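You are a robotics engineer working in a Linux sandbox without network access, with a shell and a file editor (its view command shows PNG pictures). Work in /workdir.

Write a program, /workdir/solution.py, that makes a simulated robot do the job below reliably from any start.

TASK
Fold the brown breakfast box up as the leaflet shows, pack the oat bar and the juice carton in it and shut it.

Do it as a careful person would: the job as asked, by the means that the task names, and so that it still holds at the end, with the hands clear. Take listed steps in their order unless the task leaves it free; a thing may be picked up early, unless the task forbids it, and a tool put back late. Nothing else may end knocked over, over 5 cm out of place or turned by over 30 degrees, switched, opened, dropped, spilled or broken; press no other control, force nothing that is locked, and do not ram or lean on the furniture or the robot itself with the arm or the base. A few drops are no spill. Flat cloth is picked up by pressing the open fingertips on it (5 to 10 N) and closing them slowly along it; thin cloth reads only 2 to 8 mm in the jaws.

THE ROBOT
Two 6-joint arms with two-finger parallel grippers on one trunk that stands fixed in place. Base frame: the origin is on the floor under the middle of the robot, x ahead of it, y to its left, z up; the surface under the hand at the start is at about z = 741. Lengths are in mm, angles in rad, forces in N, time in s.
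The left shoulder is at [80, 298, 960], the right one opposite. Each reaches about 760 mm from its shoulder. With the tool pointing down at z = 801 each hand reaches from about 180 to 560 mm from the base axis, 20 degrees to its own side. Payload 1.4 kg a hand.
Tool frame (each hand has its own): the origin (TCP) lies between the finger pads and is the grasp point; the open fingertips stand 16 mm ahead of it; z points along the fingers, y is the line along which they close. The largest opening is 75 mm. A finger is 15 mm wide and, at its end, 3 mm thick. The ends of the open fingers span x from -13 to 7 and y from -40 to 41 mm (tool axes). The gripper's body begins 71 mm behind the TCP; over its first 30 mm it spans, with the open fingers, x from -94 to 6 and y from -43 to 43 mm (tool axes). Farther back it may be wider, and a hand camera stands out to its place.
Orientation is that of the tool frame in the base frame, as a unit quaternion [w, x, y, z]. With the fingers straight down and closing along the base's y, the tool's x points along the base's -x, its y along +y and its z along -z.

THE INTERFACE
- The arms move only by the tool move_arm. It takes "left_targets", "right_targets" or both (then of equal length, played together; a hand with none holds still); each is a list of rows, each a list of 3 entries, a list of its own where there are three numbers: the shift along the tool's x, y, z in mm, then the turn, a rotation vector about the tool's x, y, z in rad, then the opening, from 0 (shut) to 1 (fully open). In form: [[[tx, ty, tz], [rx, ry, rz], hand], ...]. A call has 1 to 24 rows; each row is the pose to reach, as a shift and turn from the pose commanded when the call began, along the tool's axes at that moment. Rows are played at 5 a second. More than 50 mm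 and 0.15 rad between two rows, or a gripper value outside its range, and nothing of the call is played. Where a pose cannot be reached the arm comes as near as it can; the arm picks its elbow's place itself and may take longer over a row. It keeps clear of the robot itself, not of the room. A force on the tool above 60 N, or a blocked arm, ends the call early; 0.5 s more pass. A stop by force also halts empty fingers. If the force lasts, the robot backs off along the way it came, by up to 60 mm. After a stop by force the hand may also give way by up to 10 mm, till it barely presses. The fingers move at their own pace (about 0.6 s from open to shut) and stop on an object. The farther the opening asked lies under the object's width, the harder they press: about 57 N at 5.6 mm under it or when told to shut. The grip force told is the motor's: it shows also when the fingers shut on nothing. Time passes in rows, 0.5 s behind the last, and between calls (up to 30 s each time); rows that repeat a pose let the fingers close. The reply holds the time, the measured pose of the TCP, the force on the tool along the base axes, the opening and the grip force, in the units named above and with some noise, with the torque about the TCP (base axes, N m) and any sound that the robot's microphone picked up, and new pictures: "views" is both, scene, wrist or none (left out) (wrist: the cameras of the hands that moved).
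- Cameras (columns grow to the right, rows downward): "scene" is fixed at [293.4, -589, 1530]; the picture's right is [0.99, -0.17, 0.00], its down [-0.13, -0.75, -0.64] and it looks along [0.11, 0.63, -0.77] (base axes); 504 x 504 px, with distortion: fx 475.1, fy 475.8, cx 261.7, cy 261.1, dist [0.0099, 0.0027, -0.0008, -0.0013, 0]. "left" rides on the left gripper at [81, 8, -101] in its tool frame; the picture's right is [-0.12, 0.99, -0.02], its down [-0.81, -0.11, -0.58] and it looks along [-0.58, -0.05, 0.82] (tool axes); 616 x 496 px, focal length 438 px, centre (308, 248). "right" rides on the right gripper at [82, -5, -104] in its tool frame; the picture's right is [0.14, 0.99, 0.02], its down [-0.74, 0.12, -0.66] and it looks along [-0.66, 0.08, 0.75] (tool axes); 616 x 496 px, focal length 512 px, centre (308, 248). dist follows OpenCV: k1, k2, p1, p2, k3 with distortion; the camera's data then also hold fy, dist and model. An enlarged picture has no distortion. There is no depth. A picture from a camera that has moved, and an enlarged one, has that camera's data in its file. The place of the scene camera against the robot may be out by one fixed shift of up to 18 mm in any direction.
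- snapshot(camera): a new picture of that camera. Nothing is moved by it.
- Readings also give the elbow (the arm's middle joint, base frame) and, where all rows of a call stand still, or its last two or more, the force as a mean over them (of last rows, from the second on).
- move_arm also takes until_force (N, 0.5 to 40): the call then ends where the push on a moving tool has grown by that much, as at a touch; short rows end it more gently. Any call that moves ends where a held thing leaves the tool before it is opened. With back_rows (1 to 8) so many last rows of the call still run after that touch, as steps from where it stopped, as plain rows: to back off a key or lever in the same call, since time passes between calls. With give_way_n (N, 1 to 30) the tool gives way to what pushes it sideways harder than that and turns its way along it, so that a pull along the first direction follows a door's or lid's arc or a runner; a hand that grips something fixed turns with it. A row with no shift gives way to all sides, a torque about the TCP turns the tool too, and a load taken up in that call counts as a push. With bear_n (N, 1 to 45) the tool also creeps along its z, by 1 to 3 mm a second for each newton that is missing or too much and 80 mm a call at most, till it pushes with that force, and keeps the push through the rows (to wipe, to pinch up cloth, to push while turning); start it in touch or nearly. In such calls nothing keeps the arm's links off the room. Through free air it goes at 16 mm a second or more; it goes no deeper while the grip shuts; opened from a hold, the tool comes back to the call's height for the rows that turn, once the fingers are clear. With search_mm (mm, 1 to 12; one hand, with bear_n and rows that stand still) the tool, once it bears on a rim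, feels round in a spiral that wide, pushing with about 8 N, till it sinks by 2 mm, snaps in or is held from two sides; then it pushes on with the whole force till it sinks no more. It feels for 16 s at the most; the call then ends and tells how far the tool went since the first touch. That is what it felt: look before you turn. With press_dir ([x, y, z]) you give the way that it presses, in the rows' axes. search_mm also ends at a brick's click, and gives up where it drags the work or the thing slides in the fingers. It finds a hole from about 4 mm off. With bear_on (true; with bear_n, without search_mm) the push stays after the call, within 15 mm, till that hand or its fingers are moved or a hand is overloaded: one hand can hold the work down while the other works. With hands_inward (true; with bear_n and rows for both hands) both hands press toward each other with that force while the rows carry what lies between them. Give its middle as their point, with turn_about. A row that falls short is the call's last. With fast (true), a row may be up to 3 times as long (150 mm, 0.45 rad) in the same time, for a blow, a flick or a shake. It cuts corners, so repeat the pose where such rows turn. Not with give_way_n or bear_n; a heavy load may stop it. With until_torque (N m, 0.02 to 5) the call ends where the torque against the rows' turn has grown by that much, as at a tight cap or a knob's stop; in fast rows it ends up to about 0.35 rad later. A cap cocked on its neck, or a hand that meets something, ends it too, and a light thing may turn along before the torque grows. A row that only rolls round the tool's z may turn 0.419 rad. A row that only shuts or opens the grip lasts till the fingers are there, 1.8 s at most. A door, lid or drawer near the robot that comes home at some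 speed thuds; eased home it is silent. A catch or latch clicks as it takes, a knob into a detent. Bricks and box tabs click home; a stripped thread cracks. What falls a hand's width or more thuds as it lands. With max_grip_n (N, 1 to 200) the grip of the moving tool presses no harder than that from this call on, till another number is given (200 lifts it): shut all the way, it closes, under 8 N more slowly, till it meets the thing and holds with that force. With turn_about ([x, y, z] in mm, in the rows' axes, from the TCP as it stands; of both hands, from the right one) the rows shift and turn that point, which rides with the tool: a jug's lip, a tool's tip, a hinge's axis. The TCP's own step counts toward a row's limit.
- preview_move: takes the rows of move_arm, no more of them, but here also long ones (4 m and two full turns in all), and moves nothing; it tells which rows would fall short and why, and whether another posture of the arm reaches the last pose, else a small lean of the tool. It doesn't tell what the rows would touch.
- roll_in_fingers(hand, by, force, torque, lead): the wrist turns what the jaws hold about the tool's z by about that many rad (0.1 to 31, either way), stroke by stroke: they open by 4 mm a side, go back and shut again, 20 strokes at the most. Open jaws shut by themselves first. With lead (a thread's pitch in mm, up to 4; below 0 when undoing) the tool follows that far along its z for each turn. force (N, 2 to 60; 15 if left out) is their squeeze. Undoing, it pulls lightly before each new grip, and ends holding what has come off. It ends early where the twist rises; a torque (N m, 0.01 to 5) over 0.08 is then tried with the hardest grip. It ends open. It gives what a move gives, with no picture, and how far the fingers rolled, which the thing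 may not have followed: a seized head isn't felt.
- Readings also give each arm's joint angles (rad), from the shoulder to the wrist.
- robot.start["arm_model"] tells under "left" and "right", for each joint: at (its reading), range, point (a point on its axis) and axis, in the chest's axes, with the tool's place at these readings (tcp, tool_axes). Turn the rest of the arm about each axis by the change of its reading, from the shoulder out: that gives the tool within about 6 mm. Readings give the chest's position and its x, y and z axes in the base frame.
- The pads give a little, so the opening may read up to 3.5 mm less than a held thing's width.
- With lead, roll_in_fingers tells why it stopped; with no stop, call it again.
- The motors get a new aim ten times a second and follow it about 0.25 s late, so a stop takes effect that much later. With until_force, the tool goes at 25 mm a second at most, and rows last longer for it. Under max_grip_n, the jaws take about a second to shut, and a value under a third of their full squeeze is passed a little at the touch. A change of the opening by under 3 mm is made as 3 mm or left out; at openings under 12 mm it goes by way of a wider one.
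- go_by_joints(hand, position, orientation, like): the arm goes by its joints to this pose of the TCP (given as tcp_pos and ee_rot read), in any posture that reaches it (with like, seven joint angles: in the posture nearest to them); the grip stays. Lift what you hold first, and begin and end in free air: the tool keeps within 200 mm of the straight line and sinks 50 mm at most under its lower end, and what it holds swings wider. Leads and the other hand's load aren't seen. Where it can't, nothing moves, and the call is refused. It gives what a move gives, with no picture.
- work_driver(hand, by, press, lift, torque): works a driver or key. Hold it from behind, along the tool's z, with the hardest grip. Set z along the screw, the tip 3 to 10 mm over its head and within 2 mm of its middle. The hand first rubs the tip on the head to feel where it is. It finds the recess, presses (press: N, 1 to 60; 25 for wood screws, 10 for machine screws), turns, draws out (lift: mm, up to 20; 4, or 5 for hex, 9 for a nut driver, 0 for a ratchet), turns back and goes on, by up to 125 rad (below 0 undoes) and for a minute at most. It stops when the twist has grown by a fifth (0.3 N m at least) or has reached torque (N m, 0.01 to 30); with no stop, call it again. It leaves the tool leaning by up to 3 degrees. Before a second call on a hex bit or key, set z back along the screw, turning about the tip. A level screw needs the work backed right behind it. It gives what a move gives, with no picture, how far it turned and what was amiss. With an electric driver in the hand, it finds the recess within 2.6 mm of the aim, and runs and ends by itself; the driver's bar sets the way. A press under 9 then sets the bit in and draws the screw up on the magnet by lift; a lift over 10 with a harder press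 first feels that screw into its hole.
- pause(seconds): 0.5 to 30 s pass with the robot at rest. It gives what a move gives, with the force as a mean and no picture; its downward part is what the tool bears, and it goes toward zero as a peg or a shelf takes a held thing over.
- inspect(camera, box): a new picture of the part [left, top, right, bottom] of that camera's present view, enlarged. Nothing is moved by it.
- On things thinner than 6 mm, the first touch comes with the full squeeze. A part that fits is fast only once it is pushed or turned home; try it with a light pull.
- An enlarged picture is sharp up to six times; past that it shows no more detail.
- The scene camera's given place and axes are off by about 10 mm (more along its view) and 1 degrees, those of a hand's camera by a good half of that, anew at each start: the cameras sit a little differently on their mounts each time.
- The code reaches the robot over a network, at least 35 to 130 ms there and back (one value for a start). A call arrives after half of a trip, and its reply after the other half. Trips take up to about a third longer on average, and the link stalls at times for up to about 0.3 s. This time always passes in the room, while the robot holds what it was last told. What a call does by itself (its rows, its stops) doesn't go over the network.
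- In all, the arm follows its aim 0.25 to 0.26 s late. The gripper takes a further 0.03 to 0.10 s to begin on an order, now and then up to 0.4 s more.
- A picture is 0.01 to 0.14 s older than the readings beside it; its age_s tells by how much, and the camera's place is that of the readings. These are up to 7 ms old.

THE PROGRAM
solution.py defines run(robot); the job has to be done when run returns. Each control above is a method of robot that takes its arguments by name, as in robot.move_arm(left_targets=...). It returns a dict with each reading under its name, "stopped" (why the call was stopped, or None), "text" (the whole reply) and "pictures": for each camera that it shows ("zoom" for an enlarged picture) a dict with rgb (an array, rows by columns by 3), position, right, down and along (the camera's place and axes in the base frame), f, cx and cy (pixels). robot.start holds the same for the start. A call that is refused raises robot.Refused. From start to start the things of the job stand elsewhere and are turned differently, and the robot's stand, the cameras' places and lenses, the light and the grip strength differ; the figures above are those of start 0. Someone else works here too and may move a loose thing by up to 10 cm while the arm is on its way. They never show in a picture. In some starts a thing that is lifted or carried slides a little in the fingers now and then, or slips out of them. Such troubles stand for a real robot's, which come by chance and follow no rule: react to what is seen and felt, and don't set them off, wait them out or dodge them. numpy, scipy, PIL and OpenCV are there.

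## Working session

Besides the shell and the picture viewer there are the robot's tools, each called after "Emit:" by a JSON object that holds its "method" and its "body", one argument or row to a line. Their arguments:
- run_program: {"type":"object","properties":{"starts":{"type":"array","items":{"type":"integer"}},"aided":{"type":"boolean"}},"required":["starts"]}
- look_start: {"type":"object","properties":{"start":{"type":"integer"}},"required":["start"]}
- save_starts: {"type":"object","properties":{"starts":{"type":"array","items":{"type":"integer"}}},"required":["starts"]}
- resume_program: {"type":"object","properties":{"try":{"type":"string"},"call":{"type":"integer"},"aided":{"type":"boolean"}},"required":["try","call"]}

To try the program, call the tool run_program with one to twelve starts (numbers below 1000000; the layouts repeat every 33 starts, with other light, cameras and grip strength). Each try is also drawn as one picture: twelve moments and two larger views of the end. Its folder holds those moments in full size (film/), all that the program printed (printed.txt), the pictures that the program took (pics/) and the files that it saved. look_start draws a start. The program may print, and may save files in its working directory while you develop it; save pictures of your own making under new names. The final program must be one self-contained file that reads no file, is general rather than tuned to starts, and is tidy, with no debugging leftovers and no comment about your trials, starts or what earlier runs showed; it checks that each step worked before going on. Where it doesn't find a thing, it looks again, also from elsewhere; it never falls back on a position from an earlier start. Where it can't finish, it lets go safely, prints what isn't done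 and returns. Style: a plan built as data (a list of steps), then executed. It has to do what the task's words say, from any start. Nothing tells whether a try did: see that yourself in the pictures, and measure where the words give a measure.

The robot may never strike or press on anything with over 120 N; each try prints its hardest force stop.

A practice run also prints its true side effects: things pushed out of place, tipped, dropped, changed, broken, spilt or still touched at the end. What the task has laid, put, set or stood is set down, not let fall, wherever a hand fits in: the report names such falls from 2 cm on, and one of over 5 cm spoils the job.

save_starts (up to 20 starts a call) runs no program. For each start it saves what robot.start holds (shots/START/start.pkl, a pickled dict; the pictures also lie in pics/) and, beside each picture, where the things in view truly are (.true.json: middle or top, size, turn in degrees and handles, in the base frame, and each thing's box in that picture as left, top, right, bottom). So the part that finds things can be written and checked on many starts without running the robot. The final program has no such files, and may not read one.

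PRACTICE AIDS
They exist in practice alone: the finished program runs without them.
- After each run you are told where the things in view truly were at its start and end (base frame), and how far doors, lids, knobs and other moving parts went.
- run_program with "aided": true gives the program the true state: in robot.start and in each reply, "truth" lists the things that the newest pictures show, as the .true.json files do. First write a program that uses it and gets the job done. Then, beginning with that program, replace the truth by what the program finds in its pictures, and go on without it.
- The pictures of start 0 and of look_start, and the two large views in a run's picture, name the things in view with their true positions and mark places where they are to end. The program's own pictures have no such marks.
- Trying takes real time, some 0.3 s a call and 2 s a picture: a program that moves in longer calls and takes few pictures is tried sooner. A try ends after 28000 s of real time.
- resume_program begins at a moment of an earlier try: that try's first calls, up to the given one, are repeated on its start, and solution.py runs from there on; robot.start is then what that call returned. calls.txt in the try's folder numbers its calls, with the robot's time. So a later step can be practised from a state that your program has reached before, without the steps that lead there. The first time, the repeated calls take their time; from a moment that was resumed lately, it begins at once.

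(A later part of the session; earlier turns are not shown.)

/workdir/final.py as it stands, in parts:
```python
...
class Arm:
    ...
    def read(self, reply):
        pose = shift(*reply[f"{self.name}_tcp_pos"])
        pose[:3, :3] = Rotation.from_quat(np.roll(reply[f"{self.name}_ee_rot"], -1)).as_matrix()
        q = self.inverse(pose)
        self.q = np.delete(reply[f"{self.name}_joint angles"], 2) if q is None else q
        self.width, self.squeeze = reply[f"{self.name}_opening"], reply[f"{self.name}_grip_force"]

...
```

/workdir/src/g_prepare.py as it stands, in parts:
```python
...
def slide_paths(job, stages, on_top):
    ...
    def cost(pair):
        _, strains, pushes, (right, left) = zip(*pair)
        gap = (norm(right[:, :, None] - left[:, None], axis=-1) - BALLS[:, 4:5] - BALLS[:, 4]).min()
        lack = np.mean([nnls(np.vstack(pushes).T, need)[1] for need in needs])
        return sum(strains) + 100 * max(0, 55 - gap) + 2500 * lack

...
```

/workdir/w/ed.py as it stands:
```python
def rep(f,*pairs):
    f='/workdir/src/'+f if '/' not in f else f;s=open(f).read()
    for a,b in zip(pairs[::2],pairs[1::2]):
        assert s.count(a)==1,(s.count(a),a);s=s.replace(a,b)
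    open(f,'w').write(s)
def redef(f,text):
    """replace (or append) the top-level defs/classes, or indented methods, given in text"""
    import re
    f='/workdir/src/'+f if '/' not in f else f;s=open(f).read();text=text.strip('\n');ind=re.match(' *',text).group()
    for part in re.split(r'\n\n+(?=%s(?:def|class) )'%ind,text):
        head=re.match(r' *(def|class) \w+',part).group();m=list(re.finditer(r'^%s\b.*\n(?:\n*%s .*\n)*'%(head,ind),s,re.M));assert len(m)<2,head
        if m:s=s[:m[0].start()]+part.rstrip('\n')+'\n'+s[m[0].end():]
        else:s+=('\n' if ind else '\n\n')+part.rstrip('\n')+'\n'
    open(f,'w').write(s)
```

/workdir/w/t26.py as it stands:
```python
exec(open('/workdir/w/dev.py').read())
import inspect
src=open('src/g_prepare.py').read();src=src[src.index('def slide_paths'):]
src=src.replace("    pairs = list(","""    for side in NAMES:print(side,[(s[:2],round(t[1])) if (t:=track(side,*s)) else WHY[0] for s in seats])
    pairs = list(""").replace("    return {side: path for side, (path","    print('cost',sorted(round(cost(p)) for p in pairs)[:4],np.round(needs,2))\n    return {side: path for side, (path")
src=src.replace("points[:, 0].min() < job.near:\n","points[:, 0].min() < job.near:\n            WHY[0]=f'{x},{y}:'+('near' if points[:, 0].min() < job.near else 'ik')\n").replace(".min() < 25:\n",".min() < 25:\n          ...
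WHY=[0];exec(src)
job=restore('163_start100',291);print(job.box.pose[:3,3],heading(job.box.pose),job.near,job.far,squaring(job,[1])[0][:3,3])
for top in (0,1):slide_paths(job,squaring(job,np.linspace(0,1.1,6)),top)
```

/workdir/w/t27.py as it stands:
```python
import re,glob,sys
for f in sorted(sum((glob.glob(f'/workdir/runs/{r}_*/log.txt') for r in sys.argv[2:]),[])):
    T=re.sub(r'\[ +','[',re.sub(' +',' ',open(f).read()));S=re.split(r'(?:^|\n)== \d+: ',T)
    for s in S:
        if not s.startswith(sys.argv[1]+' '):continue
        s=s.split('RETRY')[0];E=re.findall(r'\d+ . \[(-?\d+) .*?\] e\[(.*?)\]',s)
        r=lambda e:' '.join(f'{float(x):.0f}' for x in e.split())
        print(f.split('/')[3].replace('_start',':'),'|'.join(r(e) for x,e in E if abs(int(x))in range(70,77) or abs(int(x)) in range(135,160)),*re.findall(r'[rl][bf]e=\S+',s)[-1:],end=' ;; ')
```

```bash
cd /workdir && cat src/a_geom.py src/b_box.py src/z_plan.py; cat w/dev.py
```

```text
"""Folds the breakfast box, packs the oat bar and the juice carton in it and shuts it.

Lengths are in mm, forces in N, joint angles in rad and all other angles in degrees. Poses are
4 x 4 matrices. The box frame has its origin on the table under the middle of the box's floor,
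X toward its right wall, Y toward its lid and Z up. `side` is +1 for right and -1 for left.
"""
import copy
import itertools
import re
from collections import namedtuple
from contextlib import suppress
from functools import partial

import cv2
import numpy as np
from numpy.linalg import inv, norm
from scipy.optimize import least_squares, nnls
from scipy.spatial.transform import Rotation


class Trouble(Exception):
    """A step cannot be carried out as planned."""


# ---------------------------------------------------------------------------------- geometry

def sin(degrees):
    return np.sin(np.radians(degrees))


def cos(degrees):
    return np.cos(np.radians(degrees))


def wrap(degrees, period=360):
    return (degrees + period / 2) % period - period / 2


def unit(vectors):
    return vectors / (norm(vectors, axis=-1, keepdims=True) + 1e-12)


def shift(x=0., y=0., z=0.):
    pose = np.eye(4)
    pose[:3, 3] = x, y, z
    return pose


def spin(axis, radians):
    """Turns about the x, y or z axis (0, 1, 2), one for each angle given."""
    pose = np.empty(np.shape(radians) + (4, 4))
    pose[...] = np.eye(4)
    i, j = (axis + 1) % 3, (axis + 2) % 3
    pose[..., i, i] = pose[..., j, j] = np.cos(radians)
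    pose[..., j, i] = np.sin(radians)
    pose[..., i, j] = -pose[..., j, i]
    return pose


def rx(degrees):
    return spin(0, np.radians(degrees))


def ry(degrees):
    return spin(1, np.radians(degrees))


def rz(degrees):
    return spin(2, np.radians(degrees))


def turn(vector):
    pose = np.eye(4)
    pose[:3, :3] = cv2.Rodrigues(np.array(vector, float))[0]
    return pose


def about(point, rotation):
    return shift(*point) @ rotation @ inv(shift(*point))


def rotvec(pose):
    return Rotation.from_matrix(pose[:3, :3]).as_rotvec()


def heading(pose):
    return np.degrees(np.arctan2(pose[1, 0], pose[0, 0]))


def apply(pose, points):
    return np.asarray(points, float) @ pose[:3, :3].T + pose[:3, 3]


def blend(start, end, share):
    pose = start @ turn(share * rotvec(inv(start) @ end))
    pose[:3, 3] += share * (end[:3, 3] - start[:3, 3])
    return pose


def apart(first, second):
    """The distance (mm) and the turn (degrees) between two poses."""
    return norm(first[:3, 3] - second[:3, 3]), np.degrees(norm(rotvec(inv(first) @ second)))


X, Y, Z = np.eye(3)
BASE = np.eye(4)
DOWN = np.diag([-1., 1, -1, 1])


def aim(camera_side, lean_toward=0, lean=0):
    """A hand pointing down with its camera toward one bearing, its wrist leaning toward another."""
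    return rz(lean_toward) @ ry(lean) @ rz(camera_side + 180 - lean_toward) @ DOWN


def mirrored(side, pose):
    """A right hand's pose in the box frame, or for the left side its mirror image."""
    return np.diag([side, 1, 1, 1]) @ pose @ np.diag([1, side, 1, 1])


Block = namedtuple("Block", "pose half")


# ----------------------------------------------------------------------------------- the box

THICK = 3.
NAMES = {1: "right", -1: "left"}
Panel = namedtuple("Panel", "parent outward hinge outline")


def rectangle(x0, x1, y0, y1):
    return np.array([(x0, y0), (x1, y0), (x1, y1), (x0, y1)], float)


def die_cut():
    """The panels of the flat blank, each after the one that it hangs on."""
    def symmetric(half):
        return half + [(-x, y) for x, y in half[::-1]]

    front = symmetric([(105, -66.5), (105, -135.3), (10.8, -135.3), (9.4, -130), (4.5, -125.2)])
    flap = symmetric([(92.3, 265.3), (92.3, 306), (90.8, 314), (86, 322), (78.5, 326.7), (69.5, 328.4)])
    ear = np.array([(105, 70), (163, 70), (167, 73.8), (167, 117.5), (142, 130.6), (105, 133.2)])
    inner = [(184.1, 63.3), (250.3, 60.6), (250.3, 48.6), (253.3, 46), (253.3, 24), (250.3, 21.7)]
    inner = np.array(inner + [(x, -y) for x, y in inner[::-1]])
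    wing = np.array([(97, 138.6), (107, 139.8), (116.5, 144.2), (125, 150.5), (137, 163.3),
                     (148.5, 179), (156.8, 194), (156.8, 237.3), (97, 259)])
    rows = [("floor", None, (0, 0), 0, rectangle(-108.3, 108.3, -66.5, 66.5)),
            ("front wall", "floor", (0, -1), 66.5, front),
            ("back wall", "floor", (0, 1), 66.5, rectangle(-105, 105, 66.5, 135.8)),
            ("lid", "back wall", (0, 1), 135.8, rectangle(-97, 97, 135.8, 265.3)),
            ("flap", "lid", (0, 1), 265.3, flap)]
    for side, name in NAMES.items():
        out, flip = (side, 0), (side, 1)
        rows += [(f"{name} front ear", "front wall", out, 105, ear * (side, -1)),
                 (f"{name} back ear", "back wall", out, 105, ear * flip),
                 (f"{name} outer wall", "floor", out, 108.3, rectangle(108.3, 177.4, -67.8, 67.8) * flip),
                 (f"{name} wall top", f"{name} outer wall", out, 177.4, rectangle(177.4, 184.1, -63.6, 63.6) * flip),
                 (f"{name} inner wall", f"{name} wall top", out, 184.1, inner * flip),
                 (f"{name} wing", "lid", out, 96.8, wing * flip)]
    panels = {}
    for name, parent, outward, hinge, outline in rows:
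        outline = np.array(outline, float)
        anticlockwise = cv2.contourArea(outline.astype("f"), True) > 0
        panels[name] = Panel(parent, np.array([*outward, 0.]), hinge, outline if anticlockwise else outline[::-1])
    return panels


PANELS = die_cut()
CREASES = list(PANELS)[1:]


def crease(name):
    """A point on a panel's crease and the axis that it folds about, in the flat blank."""
    outward = PANELS[name].outward
    return outward * PANELS[name].hinge + (0, 0, THICK / 2), np.array([outward[1], -outward[0], 0])


def folded(angles):
    """For each panel, the pose that takes it from the flat blank to its folded place."""
    poses = {"floor": np.eye(4)}
    for name in CREASES:
        poses[name] = poses[PANELS[name].parent]
        if angles.get(name):
            point, axis = crease(name)
            fold = turn(axis * np.radians(angles[name]))
            fold[:3, 3] = point - fold[:3, :3] @ point
            poses[name] = poses[name] @ fold
    return poses


def swung(name, *angles):
    """The same for one panel, given the angles of the creases from the floor out to it."""
    return folded(dict(zip([other for other in CREASES if hangs_on(name, other)], angles)))[name]


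def hangs_on(name, other):
    return name is not None and (name == other or hangs_on(PANELS[name].parent, other))


class Box:
    """Where the box is believed to be, and how far each crease is believed to be folded."""

    def __init__(self, pose, angles=None):
        self.pose = pose
        self.angles = {**dict.fromkeys(CREASES, 0.), **(angles or {})}

    def panels(self):
        return {name: self.pose @ pose for name, pose in folded(self.angles).items()}

    def blocks(self):
        blocks = []
        for name, pose in self.panels().items():
            low, high = PANELS[name].outline.min(0), PANELS[name].outline.max(0)
            blocks.append(Block(pose @ shift(*(low + high) / 2, THICK / 2), np.r_[(high - low) / 2, THICK / 2]))
        return blocks


# ---------------------------------------------------------------------------------- the plan

# `creases` names those that may stand at any angle when the step has gone wrong.
Step = namedtuple("Step", "title action arguments creases", defaults=((), ()))

PLAN = [
    Step("find the things and calibrate", learn_the_place),
    Step("put the oat bar aside", put_aside, ["oat bar"]),
    Step("put the juice carton aside", put_aside, ["juice carton"]),
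    Step("square the blank", square_blank),
    Step("lay the oat bar ready", put_aside, ["oat bar"]),
    Step("lay the juice carton ready", put_aside, ["juice carton"]),
    Step("raise the back wall", raise_back_wall, [], ["back wall", "right back ear"]),
    Step("hold the back wall upright", hold_back_wall, [], ["back wall"]),
    Step("raise the front wall", raise_front_wall, [], ["front wall", "right front ear"]),
    Step("crease the front wall", crease_front_wall, [], ["front wall"]),
    Step("fold the right back ear in", fold_ear, [1, 1], ["right back ear"]),
    Step("fold the right front ear in", fold_ear, [1, -1], ["right front ear"]),
    Step("roll the right side wall over its ears", close_side_wall, [1], side_parts(1)),
    Step("take the box by its right wall", hold_side_wall, [1, 425, 0, -90]),
    Step("fold the left back ear in", fold_ear, [-1, 1], ["left back ear"]),
    Step("fold the left front ear in", fold_ear, [-1, -1], ["left front ear"]),
    Step("roll the left side wall over its ears", close_side_wall, [-1], side_parts(-1)),
    Step("pack the oat bar", pack, ["oat bar", 22, 14]),
    Step("push the oat bar to the back", push_back, ["oat bar"]),
    Step("pack the juice carton", pack, ["juice carton", -17, -4]),
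    Step("fold the tuck flap", fold_flap, [], ["flap"]),
    Step("set the box down", set_box_down),
    Step("fold the wings into the box", fold_wings, [], ["lid", "right wing", "left wing"]),
    Step("tuck the flap in", tuck_flap, [], ["lid", "flap"]),
    Step("press the lid shut", press_lid, [], ["lid"]),
]
TRIES = 3


def carry_out(job, step):
    for attempt in range(1, TRIES + 1):
        job.wary = attempt < TRIES
        try:
            if attempt > 1:
                job.recover(step.creases)
            return step.action(job, *step.arguments)
        except Trouble as trouble:
            print(f"Could not {step.title} (attempt {attempt}): {trouble}.")
    raise Trouble(f"could not {step.title}")


def run(robot):
    job = Job(robot)
    for number, step in enumerate(PLAN):
        try:
            carry_out(job, step)
        except Trouble:
            print("Not done: " + "; ".join(rest.title for rest in PLAN[number:]) + ".")
            job.free_hands()
            break
    else:
        print("The box is folded, packed and shut.")
    for side in NAMES:
        with suppress(Trouble):
            job.rest(side)
# development harness: state persistence, truth comparison, montage
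exec(open('/workdir/w/hd.py').read());import os,traceback
short=lambda n:''.join(w[0] for w in n.split()) if n not in('flap','lid') else n
class Dev:n=0;truth={};ims=[];fits=[];W=None;log=None;verbose=0;job=None;fresh=set()
def say(*a,loud=0):
    if Dev.log is None:Dev.log=open('log.txt','w')
    print(*a,file=Dev.log,flush=True)
    if loud or Dev.verbose:print(*a)
_call=Rig.call
def call(s,control,**kw):
    r=_call(s,control,**kw);Dev.n+=1
    t=[l for l in r['text'].split('\n') if l and not l.startswith(('left_','right_','chest','time_s','taken')) and 'joints allow' not in l and 'cy of its own' not in l]
    if t or r['stopped']:say('   !!',Dev.n,str(t)[:150].replace('; the commanded pose is now the measured one',''))
    if r.get('truth'):
        if control!='snapshot' or Dev.moved:Dev.truth={}
        Dev.truth.update({t['name'].replace('brown breakfast box','').strip().replace('tuck flap','flap').replace('lid wing','wing'):t for t in r['truth']})
    Dev.moved=control!='snapshot'
    return r
Rig.call=call;Dev.moved=1
def true_box():
    T=Dev.truth
    if '' not in T:return None
    t=T[''];Q=[(complex(*p),complex(*T[n]['pivot'][:2])) for n,p in(('front wall',(0,-66.5)),('back wall',(0,66.5)),('left outer wall',(-108.3,0)),('right outer wall',(108.3,0))) if n in T]+[(0,complex(*t['centre'][:2]))]
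    a,c=np.array(Q).T;z=((c-c.mean())*np.conj(a-a.mean())).sum()+3300*np.exp(1j*np.radians(t['yaw']));z/=abs(z);o=c.mean()-z*a.mean()
    return shift(o.real,o.imag,t['centre'][2]-1.5)@rz(np.degrees(np.angle(z)))
def addim(im,label=''):
    im=im[::-1,::-1].copy();cv2.putText(im,f'{Dev.n} {label}',(4,34),0,1.2,(255,255,0),3);Dev.ims.append(im);cv2.imwrite(f'o{Dev.n:03}_{len(Dev.ims):03}.jpg',im[...,::-1])
def flush():
    cv2.imwrite('/workdir/w/m.png',np.zeros((8,8),'uint8'))
    if Dev.ims:
        n=len(Dev.ims)
        for f in('m.png','/workdir/w/m.png'):montage(Dev.ims,2 if n<5 else 3 if n<10 else 4 if n<21 else 5 if n<31 else 6,1100 if n<21 else 1300,f)
def report(box,was=None):
    o='';B=true_box()
    if was is not None:D=inv(was.pose)@box.pose;o+=f'moved {D[:3,3]} {heading(D):.1f} '
    if B is not None and Dev.W is not None:D=inv(Dev.W@B)@box.pose;o+=f"ERR {D[:3,3]} {heading(D):.1f}"+(f" t{Dev.truth['']['tilt']}" if Dev.truth['']['tilt'] else '')
    for n in CREASES:
        t=Dev.truth.get(n,{}).get('now');e=box.angles[n]
        if (t is not None and abs(t-e)>3.5) or (was is not None and abs(e-Dev.last.get(n,0))>4):o+=f" {short(n)}={e:.0f}"+('' if t is None else f'({t:.0f})');Dev.last[n]=e
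    return o
Dev.last={}
_adopt=Job.adopt
def adopt(s,fit,*a,**k):
    say(f'   # {Dev.n} {fit.support():.2f}/{fit.agrees.sum()}',report(fit.box,s.box))
    for v in fit.views:addim(overlay(v,fit.box))
    if Dev.keep:
        V=[copy.deepcopy(v) for v in fit.views]
        for v in V:v.raw=(v.raw-.5).clip(0,255).astype('uint8')
        dump((Dev.n,V,s.box,fit.box,Dev.truth,Dev.W,Dev.args),f'fit{Dev.n:03}.pkl')
    return _adopt(s,fit,*a,**k)
_refit=Job.refit
def refit(s,views,creases=None,loose=ON_TABLE):Dev.args=(creases,loose);return _refit(s,views,creases,loose)
Job.refit=refit;Dev.args=None
Job.adopt=adopt;Dev.keep=1
def peek(job,side,box=True):
    v=job.view(side);say(f'   o {Dev.n}',report(job.box));addim(overlay(v,job.box if box else None))
def angs(job,side,names=None):
    job.rig.call('snapshot',camera=NAMES[side]);n=NAMES[side][0]
    say('    ',*[f"{short(k)}={t['now']}" for k,t in sorted(Dev.truth.items()) if 'now' in t and short(k) in (names or ('bw','fw',n+'ow',n+'wt',n+'iw'))],*([] if true_box() is None else ['box at',(D:=inv(job.box.pose)@Dev.W@true_box())[:3,3],round(heading(D),1)]))
def scene(job,p=(0,0,60),half=100):
    c=job.rig.call('snapshot',camera='scene')['pictures']['scene'];d=apply(job.box.pose,p)-c['position'];z=d@c['along']
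    u,v=np.clip(np.array([d@c['right'],d@c['down']])/z*c['f']+(c['cx'],c['cy']),half,504-half)
    im=job.rig.call('inspect',camera='scene',box=[int(u-half),int(v-half),int(u+half),int(v+half)])['pictures']['zoom']['rgb'];addim(cv2.resize(im[49:-49],(616,496))[::-1,::-1]);say(f'   s {Dev.n}',report(job.box))
_measure=Item.measure
def measure(s,views,level,*a,**k):
    e=_measure(s,views,level,*a,**k);t=Dev.truth.get(s.name);o=''
    if t and Dev.W is not None and s.pose is not None:o=f"ERR {(s.block().pose[:3,3]-apply(Dev.W,t['centre']))} {wrap(heading(s.pose)-heading(Dev.W)-t['yaw']-90*(s.name[0]=='j'),180):.0f} true size {t['size']}"
    say(f'   i {Dev.n} {s.name} {e:.1f}',*([] if s.pose is None else [s.pose[:2,3],round(heading(s.pose)),s.size]),o)
    for v in views[-1:]:
        im=overlay(v,None)
        if s.pose is not None:cv2.polylines(im,[cv2.convexHull(v.project(apply(s.pose,s.CORNERS*s.size))[0].astype('int32'))],1,(255,0,255),2)
        if Dev.items:addim(im)
    return e
Item.measure=measure;Dev.items=1
_tog=Job.together
def together(s,paths,frame=None,**kw):
    _tog(s,paths,frame,**kw);F=inv(s.box.pose if frame is None else frame);o=[]
    for k in paths:
        a=s.arms[k];g,J=a.statics(a.q);fr=a.friction*(FRICTION+LOAD_FRICTION*abs(g));f=np.linalg.lstsq((J[:3]/STIFFNESS/fr).T,(a.command-a.q+a.sag*g/STIFFNESS)/fr-a.motion,rcond=None)[0]
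        o.append(f"{a.name[0]} {(F@a.goal)[:3,3].round().astype(int)} e{(F@a.tip()-F@a.goal)[:3,3]} f{F[:3,:3]@f} w{a.width}"+(f' g{a.squeeze}' if a.width>25 and a.squeeze>1 else '')+(f" rot{np.degrees(rotvec(F@a.tip()@inv(F@a.goal)))}\n     q{a.q} lack{(a.lack()*1e3).round()} lead{((a.command-a.q)*1e3).round()} m{a.motion}\n" if Dev.joints else ''))
    if Dev.moves:say(Dev.n,' | '.join(o))
Job.together=together;Dev.moves=1;Dev.joints=0
class Pk(pickle.Pickler):
    def persistent_id(s,o):
        if isinstance(o,type) and globals().get(o.__name__) is o and o.__name__ in('Job','Rig','Arm','Camera','View','Box','Item','Block','At'):return o.__name__
        if o is Dev.robot:return 'robot'
        if callable(o) and getattr(o,'__name__','')=='<lambda>':return 'lambda'
class Un(pickle.Unpickler):
    def persistent_load(s,k):return Dev.robot if k=='robot' else None if k=='lambda' else globals()[k]
Dev.robot=object()
def dump(o,f):Pk(open(f,'wb')).dump(o)
def undump(f):return Un(open(f,'rb')).load()
def mark(job,name):
    dump((job,Dev.W,Dev.n,Dev.last),f'state_{Dev.n}.pkl');say(f'== {Dev.n}: {name}')
def restore(run,n):
    job,Dev.W,Dev.n,Dev.last=undump(glob.glob(f'/workdir/runs/{run}*/state_{n}.pkl')[0])
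    class R:start=pickle.load(open('/workdir/shots/6/start.pkl','rb'))
    new=Job(R)
    for a,b in [(job,new),(job.rig,new.rig)]+[(job.arms[s],new.arms[s]) for s in NAMES]+[(job.items[k],new.items[k]) for k in job.items]:a.__dict__={**b.__dict__,**a.__dict__}
    for k,i in breakfast().items():
        for a in('colour','weight'):setattr(job.items[k],a,getattr(i,a))
    return job
def logged(f):
    def g(job,*a):
        try:return f(job,*a)
        except Trouble as e:say('RETRY',Dev.n,e,[f'{f.name}:{f.lineno}' for f in traceback.extract_tb(e.__traceback__) if '/src/' in f.filename][:3]);dump((job,Dev.W,Dev.n,Dev.last),f'state_{Dev.n}.pkl');raise
    return g
def develop(robot,first=0,last=99,resume=None,after=None,**opt):
    Dev.robot=robot
    for k,v in opt.items():setattr(Dev,k,v)
    job=restore(*resume) if resume else Job(robot);Dev.job=job;t=time.time()
    if 'before' in opt:opt['before'](job)
    try:
        for i,step in list(enumerate(PLAN))[first:last]:
            mark(job,f'{i} {step.title}');carry_out(job,step._replace(action=logged(step.action)))
            if i==0:
                T=[k for k in robot.start.get('truth',[]) if k['name'].startswith('brown')];Dev.truth={t['name'][20:]:t for t in T};B=true_box()
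                if B is None:job.face(1,job.box.pose[:3,3]);job.view(1);B=true_box();job.rest(1)
                if B is not None:Dev.W=job.box.pose@inv(B)
                say('box',job.box.pose[:3,3],round(heading(job.box.pose)),'far',round(job.far))
                for a in job.arms.values():say(a.errors,a.friction,a.sag*100)
        mark(job,'end')
        if after:after(job);mark(job,'end2')
        say(f'done {time.time()-t:.0f}s',loud=1)
    except Trouble as e:say('TROUBLE',Dev.n,e,[f'{f.name}:{f.lineno}' for f in traceback.extract_tb(e.__traceback__) if '/src/' in f.filename][:3],loud=1)
    except Exception:say(traceback.format_exc()[-900:],loud=1)
    dump((job,Dev.W,Dev.n,Dev.last),'state_last.pkl');flush()

def stepwise(lo,hi,see):
    "split the moves of calls lo..hi (counted unsplit) into single waypoints, calling see(job) after each"
    def f(job):
        go=Job.go;c=[0]
        def split(s,side,*path,**kw):
            c[0]+=1
            if not lo<=c[0]<=hi:return go(s,side,*path,**kw)
            for p in path:go(s,side,p,**kw);see(s)
        Job.go=split
    return f
_seen_in=Item.seen_in
def seen_in(s,box,view):
    P=_seen_in(s,box,view);say(f'   in {Dev.n} {s.name[0]} {len(P)}',*([P.min(0)[:2],P.max(0)[:2]] if len(P) else []))
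    if Dev.inside:addim(overlay(view,None))
    return P
Item.seen_in=seen_in;Dev.inside=0
def show(job,tag='',names=('bw','fw','low','liw','row','riw','rfe','lfe')):
    for s in NAMES:job.rig.call('snapshot',camera=NAMES[s])
    job.rig.call('snapshot',camera='scene')
    T=Dev.truth
    say(tag,'tilt',T.get('',{}).get('tilt'),*[f"{short(k)}={t.get('now')}/z{t['centre'][2]-job.level+Dev.W[2,3]:.0f}" for k,t in sorted(T.items()) if short(k) in names])
def after_each(see,lo=1,hi=99):
    def f(job):
        tog=Job.together;c=[0]
        def g(s,*a,**k):
            tog(s,*a,**k);c[0]+=1
            if lo<=c[0]<=hi:see(s)
        Job.together=g
    return f
_approach=Job.approach
def approach(s,side,pose,opening):
    v=Job.view;got=[]
    def view(j,k):got.append(v(j,k));return got[-1]
    Job.view=view
    try:_approach(s,side,pose,opening)
    finally:
        Job.view=v
        if got:
            V=copy.deepcopy(got[0]);V.raw=(V.raw-.5).clip(0,255).astype('uint8');who=traceback.extract_stack()[-2].name
            dump((who,side,V,s.box,s.level),f'near{Dev.n:03}.pkl');say('   near',Dev.n,who,side,round((c:=Cover(got,s.level)).score(b:=c.search(s.box))-c.score(s.box)),round(apart(b.pose,s.box.pose)[0]))
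Job.approach=approach
```

```bash
cd /workdir && python - <<'E'
exec(open('w/ed.py').read())
rep('src/g_prepare.py',"        lack = np.mean([nnls(np.vstack(pushes).T, need)[1] for need in needs])\n","        effects = np.c_[np.vstack(pushes), np.full(6, 0 if on_top else .06)].T  # the last row counts the effort\n        lack = np.mean([nnls(effects, np.r_[need, 0])[1] for need in needs])\n")
E
python w/t26.py | grep cost -A0; python w/t27.py 10 140 163 | tail -30; cat src/h_walls.py
```

```text
cost [686, 764, 871, 922] [[-0.3  0.9 -0.1]
--
cost [240, 243, 245, 246] [[-0.3  0.9 -0.1]
140:68 -6 -6 2|1 0 2 lfe=-20(-44) ;; 140:69 -6 -2 10|-0 0 0 rbe=89(87) ;; 140:70 -6 -6 3|2 -2 -3 rbe=88(84) ;; 140:71 -5 -1 8|1 -2 -1 rbe=90(84) ;; 140:74 -10 -7 1|1 1 -0 lfe=-19(-42) ;; 140:75 -7 -1 9|1 -1 -3 rbe=91(87) ;; 140:76 -3 -3 5|2 -1 -2 rbe=87(84) ;; 140:77 -6 1 8|0 2 -0 lfe=-21(-44) ;; 140:81 -6 -4 1|1 2 0 rbe=92(86) ;; 140:82 -10 -2 5|0 -2 -4 rbe=89(86) ;; 140:84 -6 -3 5|-7 -22 -12|-4 -18 -11|0 -13 -10|2 -12 -10 lfe=-21(-44) ;; 140:85 -4 -4 4|2 -2 -1 rbe=88(84) ;; 163:100 -5 -3 7|-8 -22 -12|-3 -17 -11|1 -14 -11|4 -11 -10 lfe=-20(-43) ;; 163:101 -6 -3 4|0 -3 -0 rbe=86(84) ;; 163:102 -3 -4 5|0 -3 -3 lfe=-20(-44) ;; 163:103 -4 -6 -0|3 -2 -1 rbe=87(83) ;; 163:75 -0 -2 -1|1 -4 -2 rbe=88(85) ;; 163:76 -8 -3 4|-4 -18 -13|-2 -16 -13|-1 -14 -12|-1 -14 -12 rbe=50(50) ;; 163:78 -6 -3 6|-0 0 -0 rbe=88(84) ;; 163:79 -4 -3 5|-2 -1 -2 rbe=88(86) ;; 163:80 -5 -3 4|2 -2 -1 rbe=85(83) ;; 163:81 -4 0 6|-4 -19 -14|-3 -17 -14|-1 -15 -13|2 -13 -13 rbe=54 ;; 163:83 -6 -2 8|1 2 1 rbe=91(88) ;; 163:99 -4 -1 6|-0 1 -1 rbe=92(86) ;; 

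# ------------------------------------------------------------------- the front and back walls

def one_finger(point, orientation, toward, opening, force=(0, 0, 0)):
    """The waypoint that puts one fingertip at a point: of the two, the one that lies toward a direction."""
    jaw = np.sign(orientation[:3, 1] @ toward)
    return At(shift(*point) @ orientation @ shift(y=-jaw * opening / 2), opening, force)


def edge_grip(x, y, wrist, camera):
    """A pinch on the flat blank, with the wrist and the camera toward two bearings at right angles."""
    return shift(x, y, THICK / 2) @ aim(camera, wrist, 90)


def tilted(side, angle):
    """Lifts one side of the box by turning it about the floor's other side."""
    return about((-108 * side, 0, 0), ry(-angle * side))


def flick_ear(job, push):
    """Lifts the right back ear off the table, by pushing a fingertip on its edge and drawing it up."""
    def at(point, force=(0, 0, 0)):
        return one_finger(point, aim(-90, 0, 10), X, 50, force)

    edge = np.array([167, 96, 0.])
    job.reach(1, at(edge + (5, 0, 30)).pose, 50)
    job.go(1, at(edge + (5, 0, 6)), at(edge + 4 * X, -1.5 * Z), *[at(edge, (-push, 0, up)) for up in (-2.5, -1, 0, 1)],
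           speed=30)
    folds = [swung("right back ear", 0, angle) for angle in (12, 24, 36, 48, 60)]
    job.go(1, *[at(apply(fold, edge), fold[:3, :3] @ (-push, 0, 1)) for fold in folds],
           at(edge + (-15, 0, 55)), at(edge + (10, 0, 70)), speed=60)
    job.box.angles["right back ear"] = 20


def take_back_ear(job):
    """Pinches the right back ear while the left hand holds the blank down. Gives the grip on the flat wall."""
    ear, angles = "right back ear", job.box.angles
    pin = shift(-40, 15, THICK) @ aim(200, 200, 20)
    job.approach(-1, shift(z=25) @ pin, FULL)
    job.go(-1, pin, At(force=-4 * Z), speed=60)
    for push in (5.5, 7, 8.5, 6.5, 8):
        if angles[ear] < 14 and angles["back wall"] < 15:
            job.go(-1, At(force=-4 * push * Z))
            flick_ear(job, push)
            job.look(1, (110, 60, 0), {ear: 15}, ways=[(-50, 0, 25)])
    if angles[ear] < 14 and angles["back wall"] < 15:
        raise Trouble("the ear does not come off the table")

    orientation, wall = aim(-90, 0, 45) @ ry(16), swung("back wall", angles["back wall"])
    points = [((185, 103, 35), 36), ((180, 103, 7), 36), ((148, 103, 7), 36)]
    points += [(apply(swung(ear, 0, angle), (105 + out, 103, 0)), opening)
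               for out, angle, opening in ((42, 25, 36), (38, 45, 30), (16, 45, 20), (16, 45, 12))]
    path = [one_finger(point, orientation, X, opening) for point, opening in points]
    grip = shift(*apply(swung(ear, 0, 45), (121, 103, THICK / 2))) @ orientation
    job.reach(1, wall @ path[0].pose, 36)
    job.go(1, *path, At(grip, 0), frame=job.box.pose @ wall, speed=80, dwell=3)
    job.go(-1, At(), shift(z=40) @ pin)
    angles[ear] = 45
    job.check_pinch(1)
    return grip


def back_wall_grip(angle):
    """The left hand's pinch on the back wall, between its ear and the lid's wing."""
    return swung("back wall", angle) @ edge_grip(-93, 123, 148, 58)


def raise_back_wall(job):
    """The right hand draws the back wall up by its ear and brings it to where the left can take it over."""
    if job.holder:
        return
    angles, lead = job.box.angles, job.stand_at(360, -25, -82)
    job.look(1, (60, 40, 0), {"back wall": 3, "right back ear": 3})
    if angles["back wall"] < 10 and not lies_square(job, 3):
        square_blank(job)
    grip = take_back_ear(job)
    job.reach(-1, shift(-260, -30, 110) @ aim(-110))
    job.go(1, *[swung("back wall", angle) @ grip for angle in np.linspace(angles["back wall"], 73, 7)])
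    for _ in range(3):
        angles["back wall"], job.box.pose = 71, lead
        job.go(1, swung("back wall", 73) @ grip, speed=60)
        job.look(-1, (-70, 60, 30), {"back wall": 6, "lid": 2}, loose=(12, 12, 2, 2, 1, 4))
        approach, hold = (back_wall_grip(angles["back wall"]) @ shift(z=-out) for out in (80, 0))
        if all(job.arms[-1].solve(job.box.pose @ pose, SLACK / 2) is not None for pose in (approach, hold)):
            break
        lead = job.stand_at(375, -10, -88) @ inv(job.stand_at(*job.box.pose[:2, 3], heading(job.box.pose))) @ lead
    job.reach(-1, approach, 40)
    job.go(-1, hold)
    job.pinch(-1)
    job.holder, job.anchor = -1, job.arms[-1].goal
    job.let_go(1)


def raise_front_wall(job):
    """The left hand tips the box, so that the right can pinch the front ear and draw the wall up by it."""
    def grip(wall, ear, out=0):
        return swung("right front ear", wall, ear) @ edge_grip(127, -102.5, -42, -132) @ shift(z=-out)

    held, tilt, start = job.held(), tilted(1, 8), job.box.angles["front wall"]
    if start > 35:
        return
    scoop = grip(start, 40)
    job.reach(1, tilt @ shift(60, 0, 30) @ scoop, 50)
    job.together({-1: [tilt @ held], 1: [At(), tilt @ shift(50, 0, -14) @ scoop]})
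    job.go(1, tilt @ shift(8, 0, -14) @ scoop, At(tilt @ shift(z=-6) @ scoop, 24), At(tilt @ scoop, 0), speed=50, dwell=3)
    job.check_pinch(1)
    job.together({-1: [At(held, force=-2 * Z)], 1: [grip(start, 52)]}, speed=60)
    job.check_pinch(1, -1)
    job.go(1, *[At(grip(wall, np.interp(wall, (0, 40, 80, 105), (52, 35, -10, -5))), force=-2 * Z)
                for wall in np.linspace(start, 105, 8)])
    job.go(1, grip(80, 0), grip(60, 5), speed=80)
    job.let_go(1)
    job.box.angles.update({"front wall": 52, "right front ear": 0})
    job.look(1, (60, -30, 30), {"front wall": 10, "right front ear": 12})
    if job.box.angles["front wall"] < 35:
        raise Trouble("the front wall did not come up")


def crease_front_wall(job):
    """Presses the front wall far over, so that it stands upright when it has sprung back."""
    def pose(y, z, lean):
        return shift(-35, y, z) @ ry(12) @ aim(0, -90, lean)

    def on_wall(angle):
        return pose(*apply(swung("front wall", angle), (0, -122.5, -1.5))[1:], np.interp(angle, (40, 140), (25, 12)))

    def push(angle):
        return np.interp(angle, (50, 90, 138, 142, 150), (0, 3.5, 6, 10, 20)) * apply(rx(-min(angle, 150)), Z)

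    def press(angles, speed):
        job.together({1: [At(on_wall(angle), force=push(angle)) for angle in angles],
                      -1: [At(force=(0, min(0, .5 - push(angle) @ (0, 1, .4 * (angle > 90))), -1)) for angle in angles]},
                     speed=speed)

    job.reach(1, pose(-135, 100, 15), 0)
    job.go(1, pose(-130, 25, 22))
    press((55, 65, 78, 90, 100, 110, 120, 130, 138), 60)
    press((142, 150, 160), 40)
    job.rig.call("pause", seconds=15)
    press((130, 115), 50)
    job.together({1: [on_wall(angle) for angle in (100, 85, 70, 60)] + [pose(-110, 120, 15)], -1: [At(force=-Z)]}, speed=50)
    job.box.angles.update({"front wall": 89, "right front ear": -14, "left front ear": -18})
    job.look(1, (60, -30, 30), {"front wall": 7, "right front ear": 10, "left front ear": 5, "back wall": 2})
    if job.box.angles["front wall"] < 72:
        raise Trouble("the front wall does not stay upright")


def lean_back_wall(job, angle):
    """Sets the back wall to an angle, if the left hand holds it."""
    if job.holder == -1:
        job.anchor = job.box.pose @ swung("back wall", angle - job.box.angles["back wall"]) @ job.held()
        job.go(-1, job.keeping(3), speed=20, dwell=2)
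        job.box.angles["back wall"] = angle


def hold_back_wall(job):
    """Stands the back wall upright and sets the box where the right hand reaches all round it."""
    upright = back_wall_grip(94)
    job.together({-1: [back_wall_grip(angle) for angle in np.linspace(job.box.angles["back wall"], 94, 4)],
                  1: [shift(260, 0, 120) @ aim(-60, -20, 35)]})
    job.box.pose = job.stand_at(475, -15, -86)
    job.anchor = job.box.pose @ upright
    job.box.angles.update({"back wall": 94, "right back ear": 22})
    job.go(-1, upright, speed=50)
    job.arms[-1].insist(1)
    job.go(-1, upright, At(force=-Z))
    job.look(1, (60, 0, 30), {"back wall": 3, "right back ear": 8})
    if job.box.angles["back wall"] < 85:
        raise Trouble("the back wall is not upright")
```

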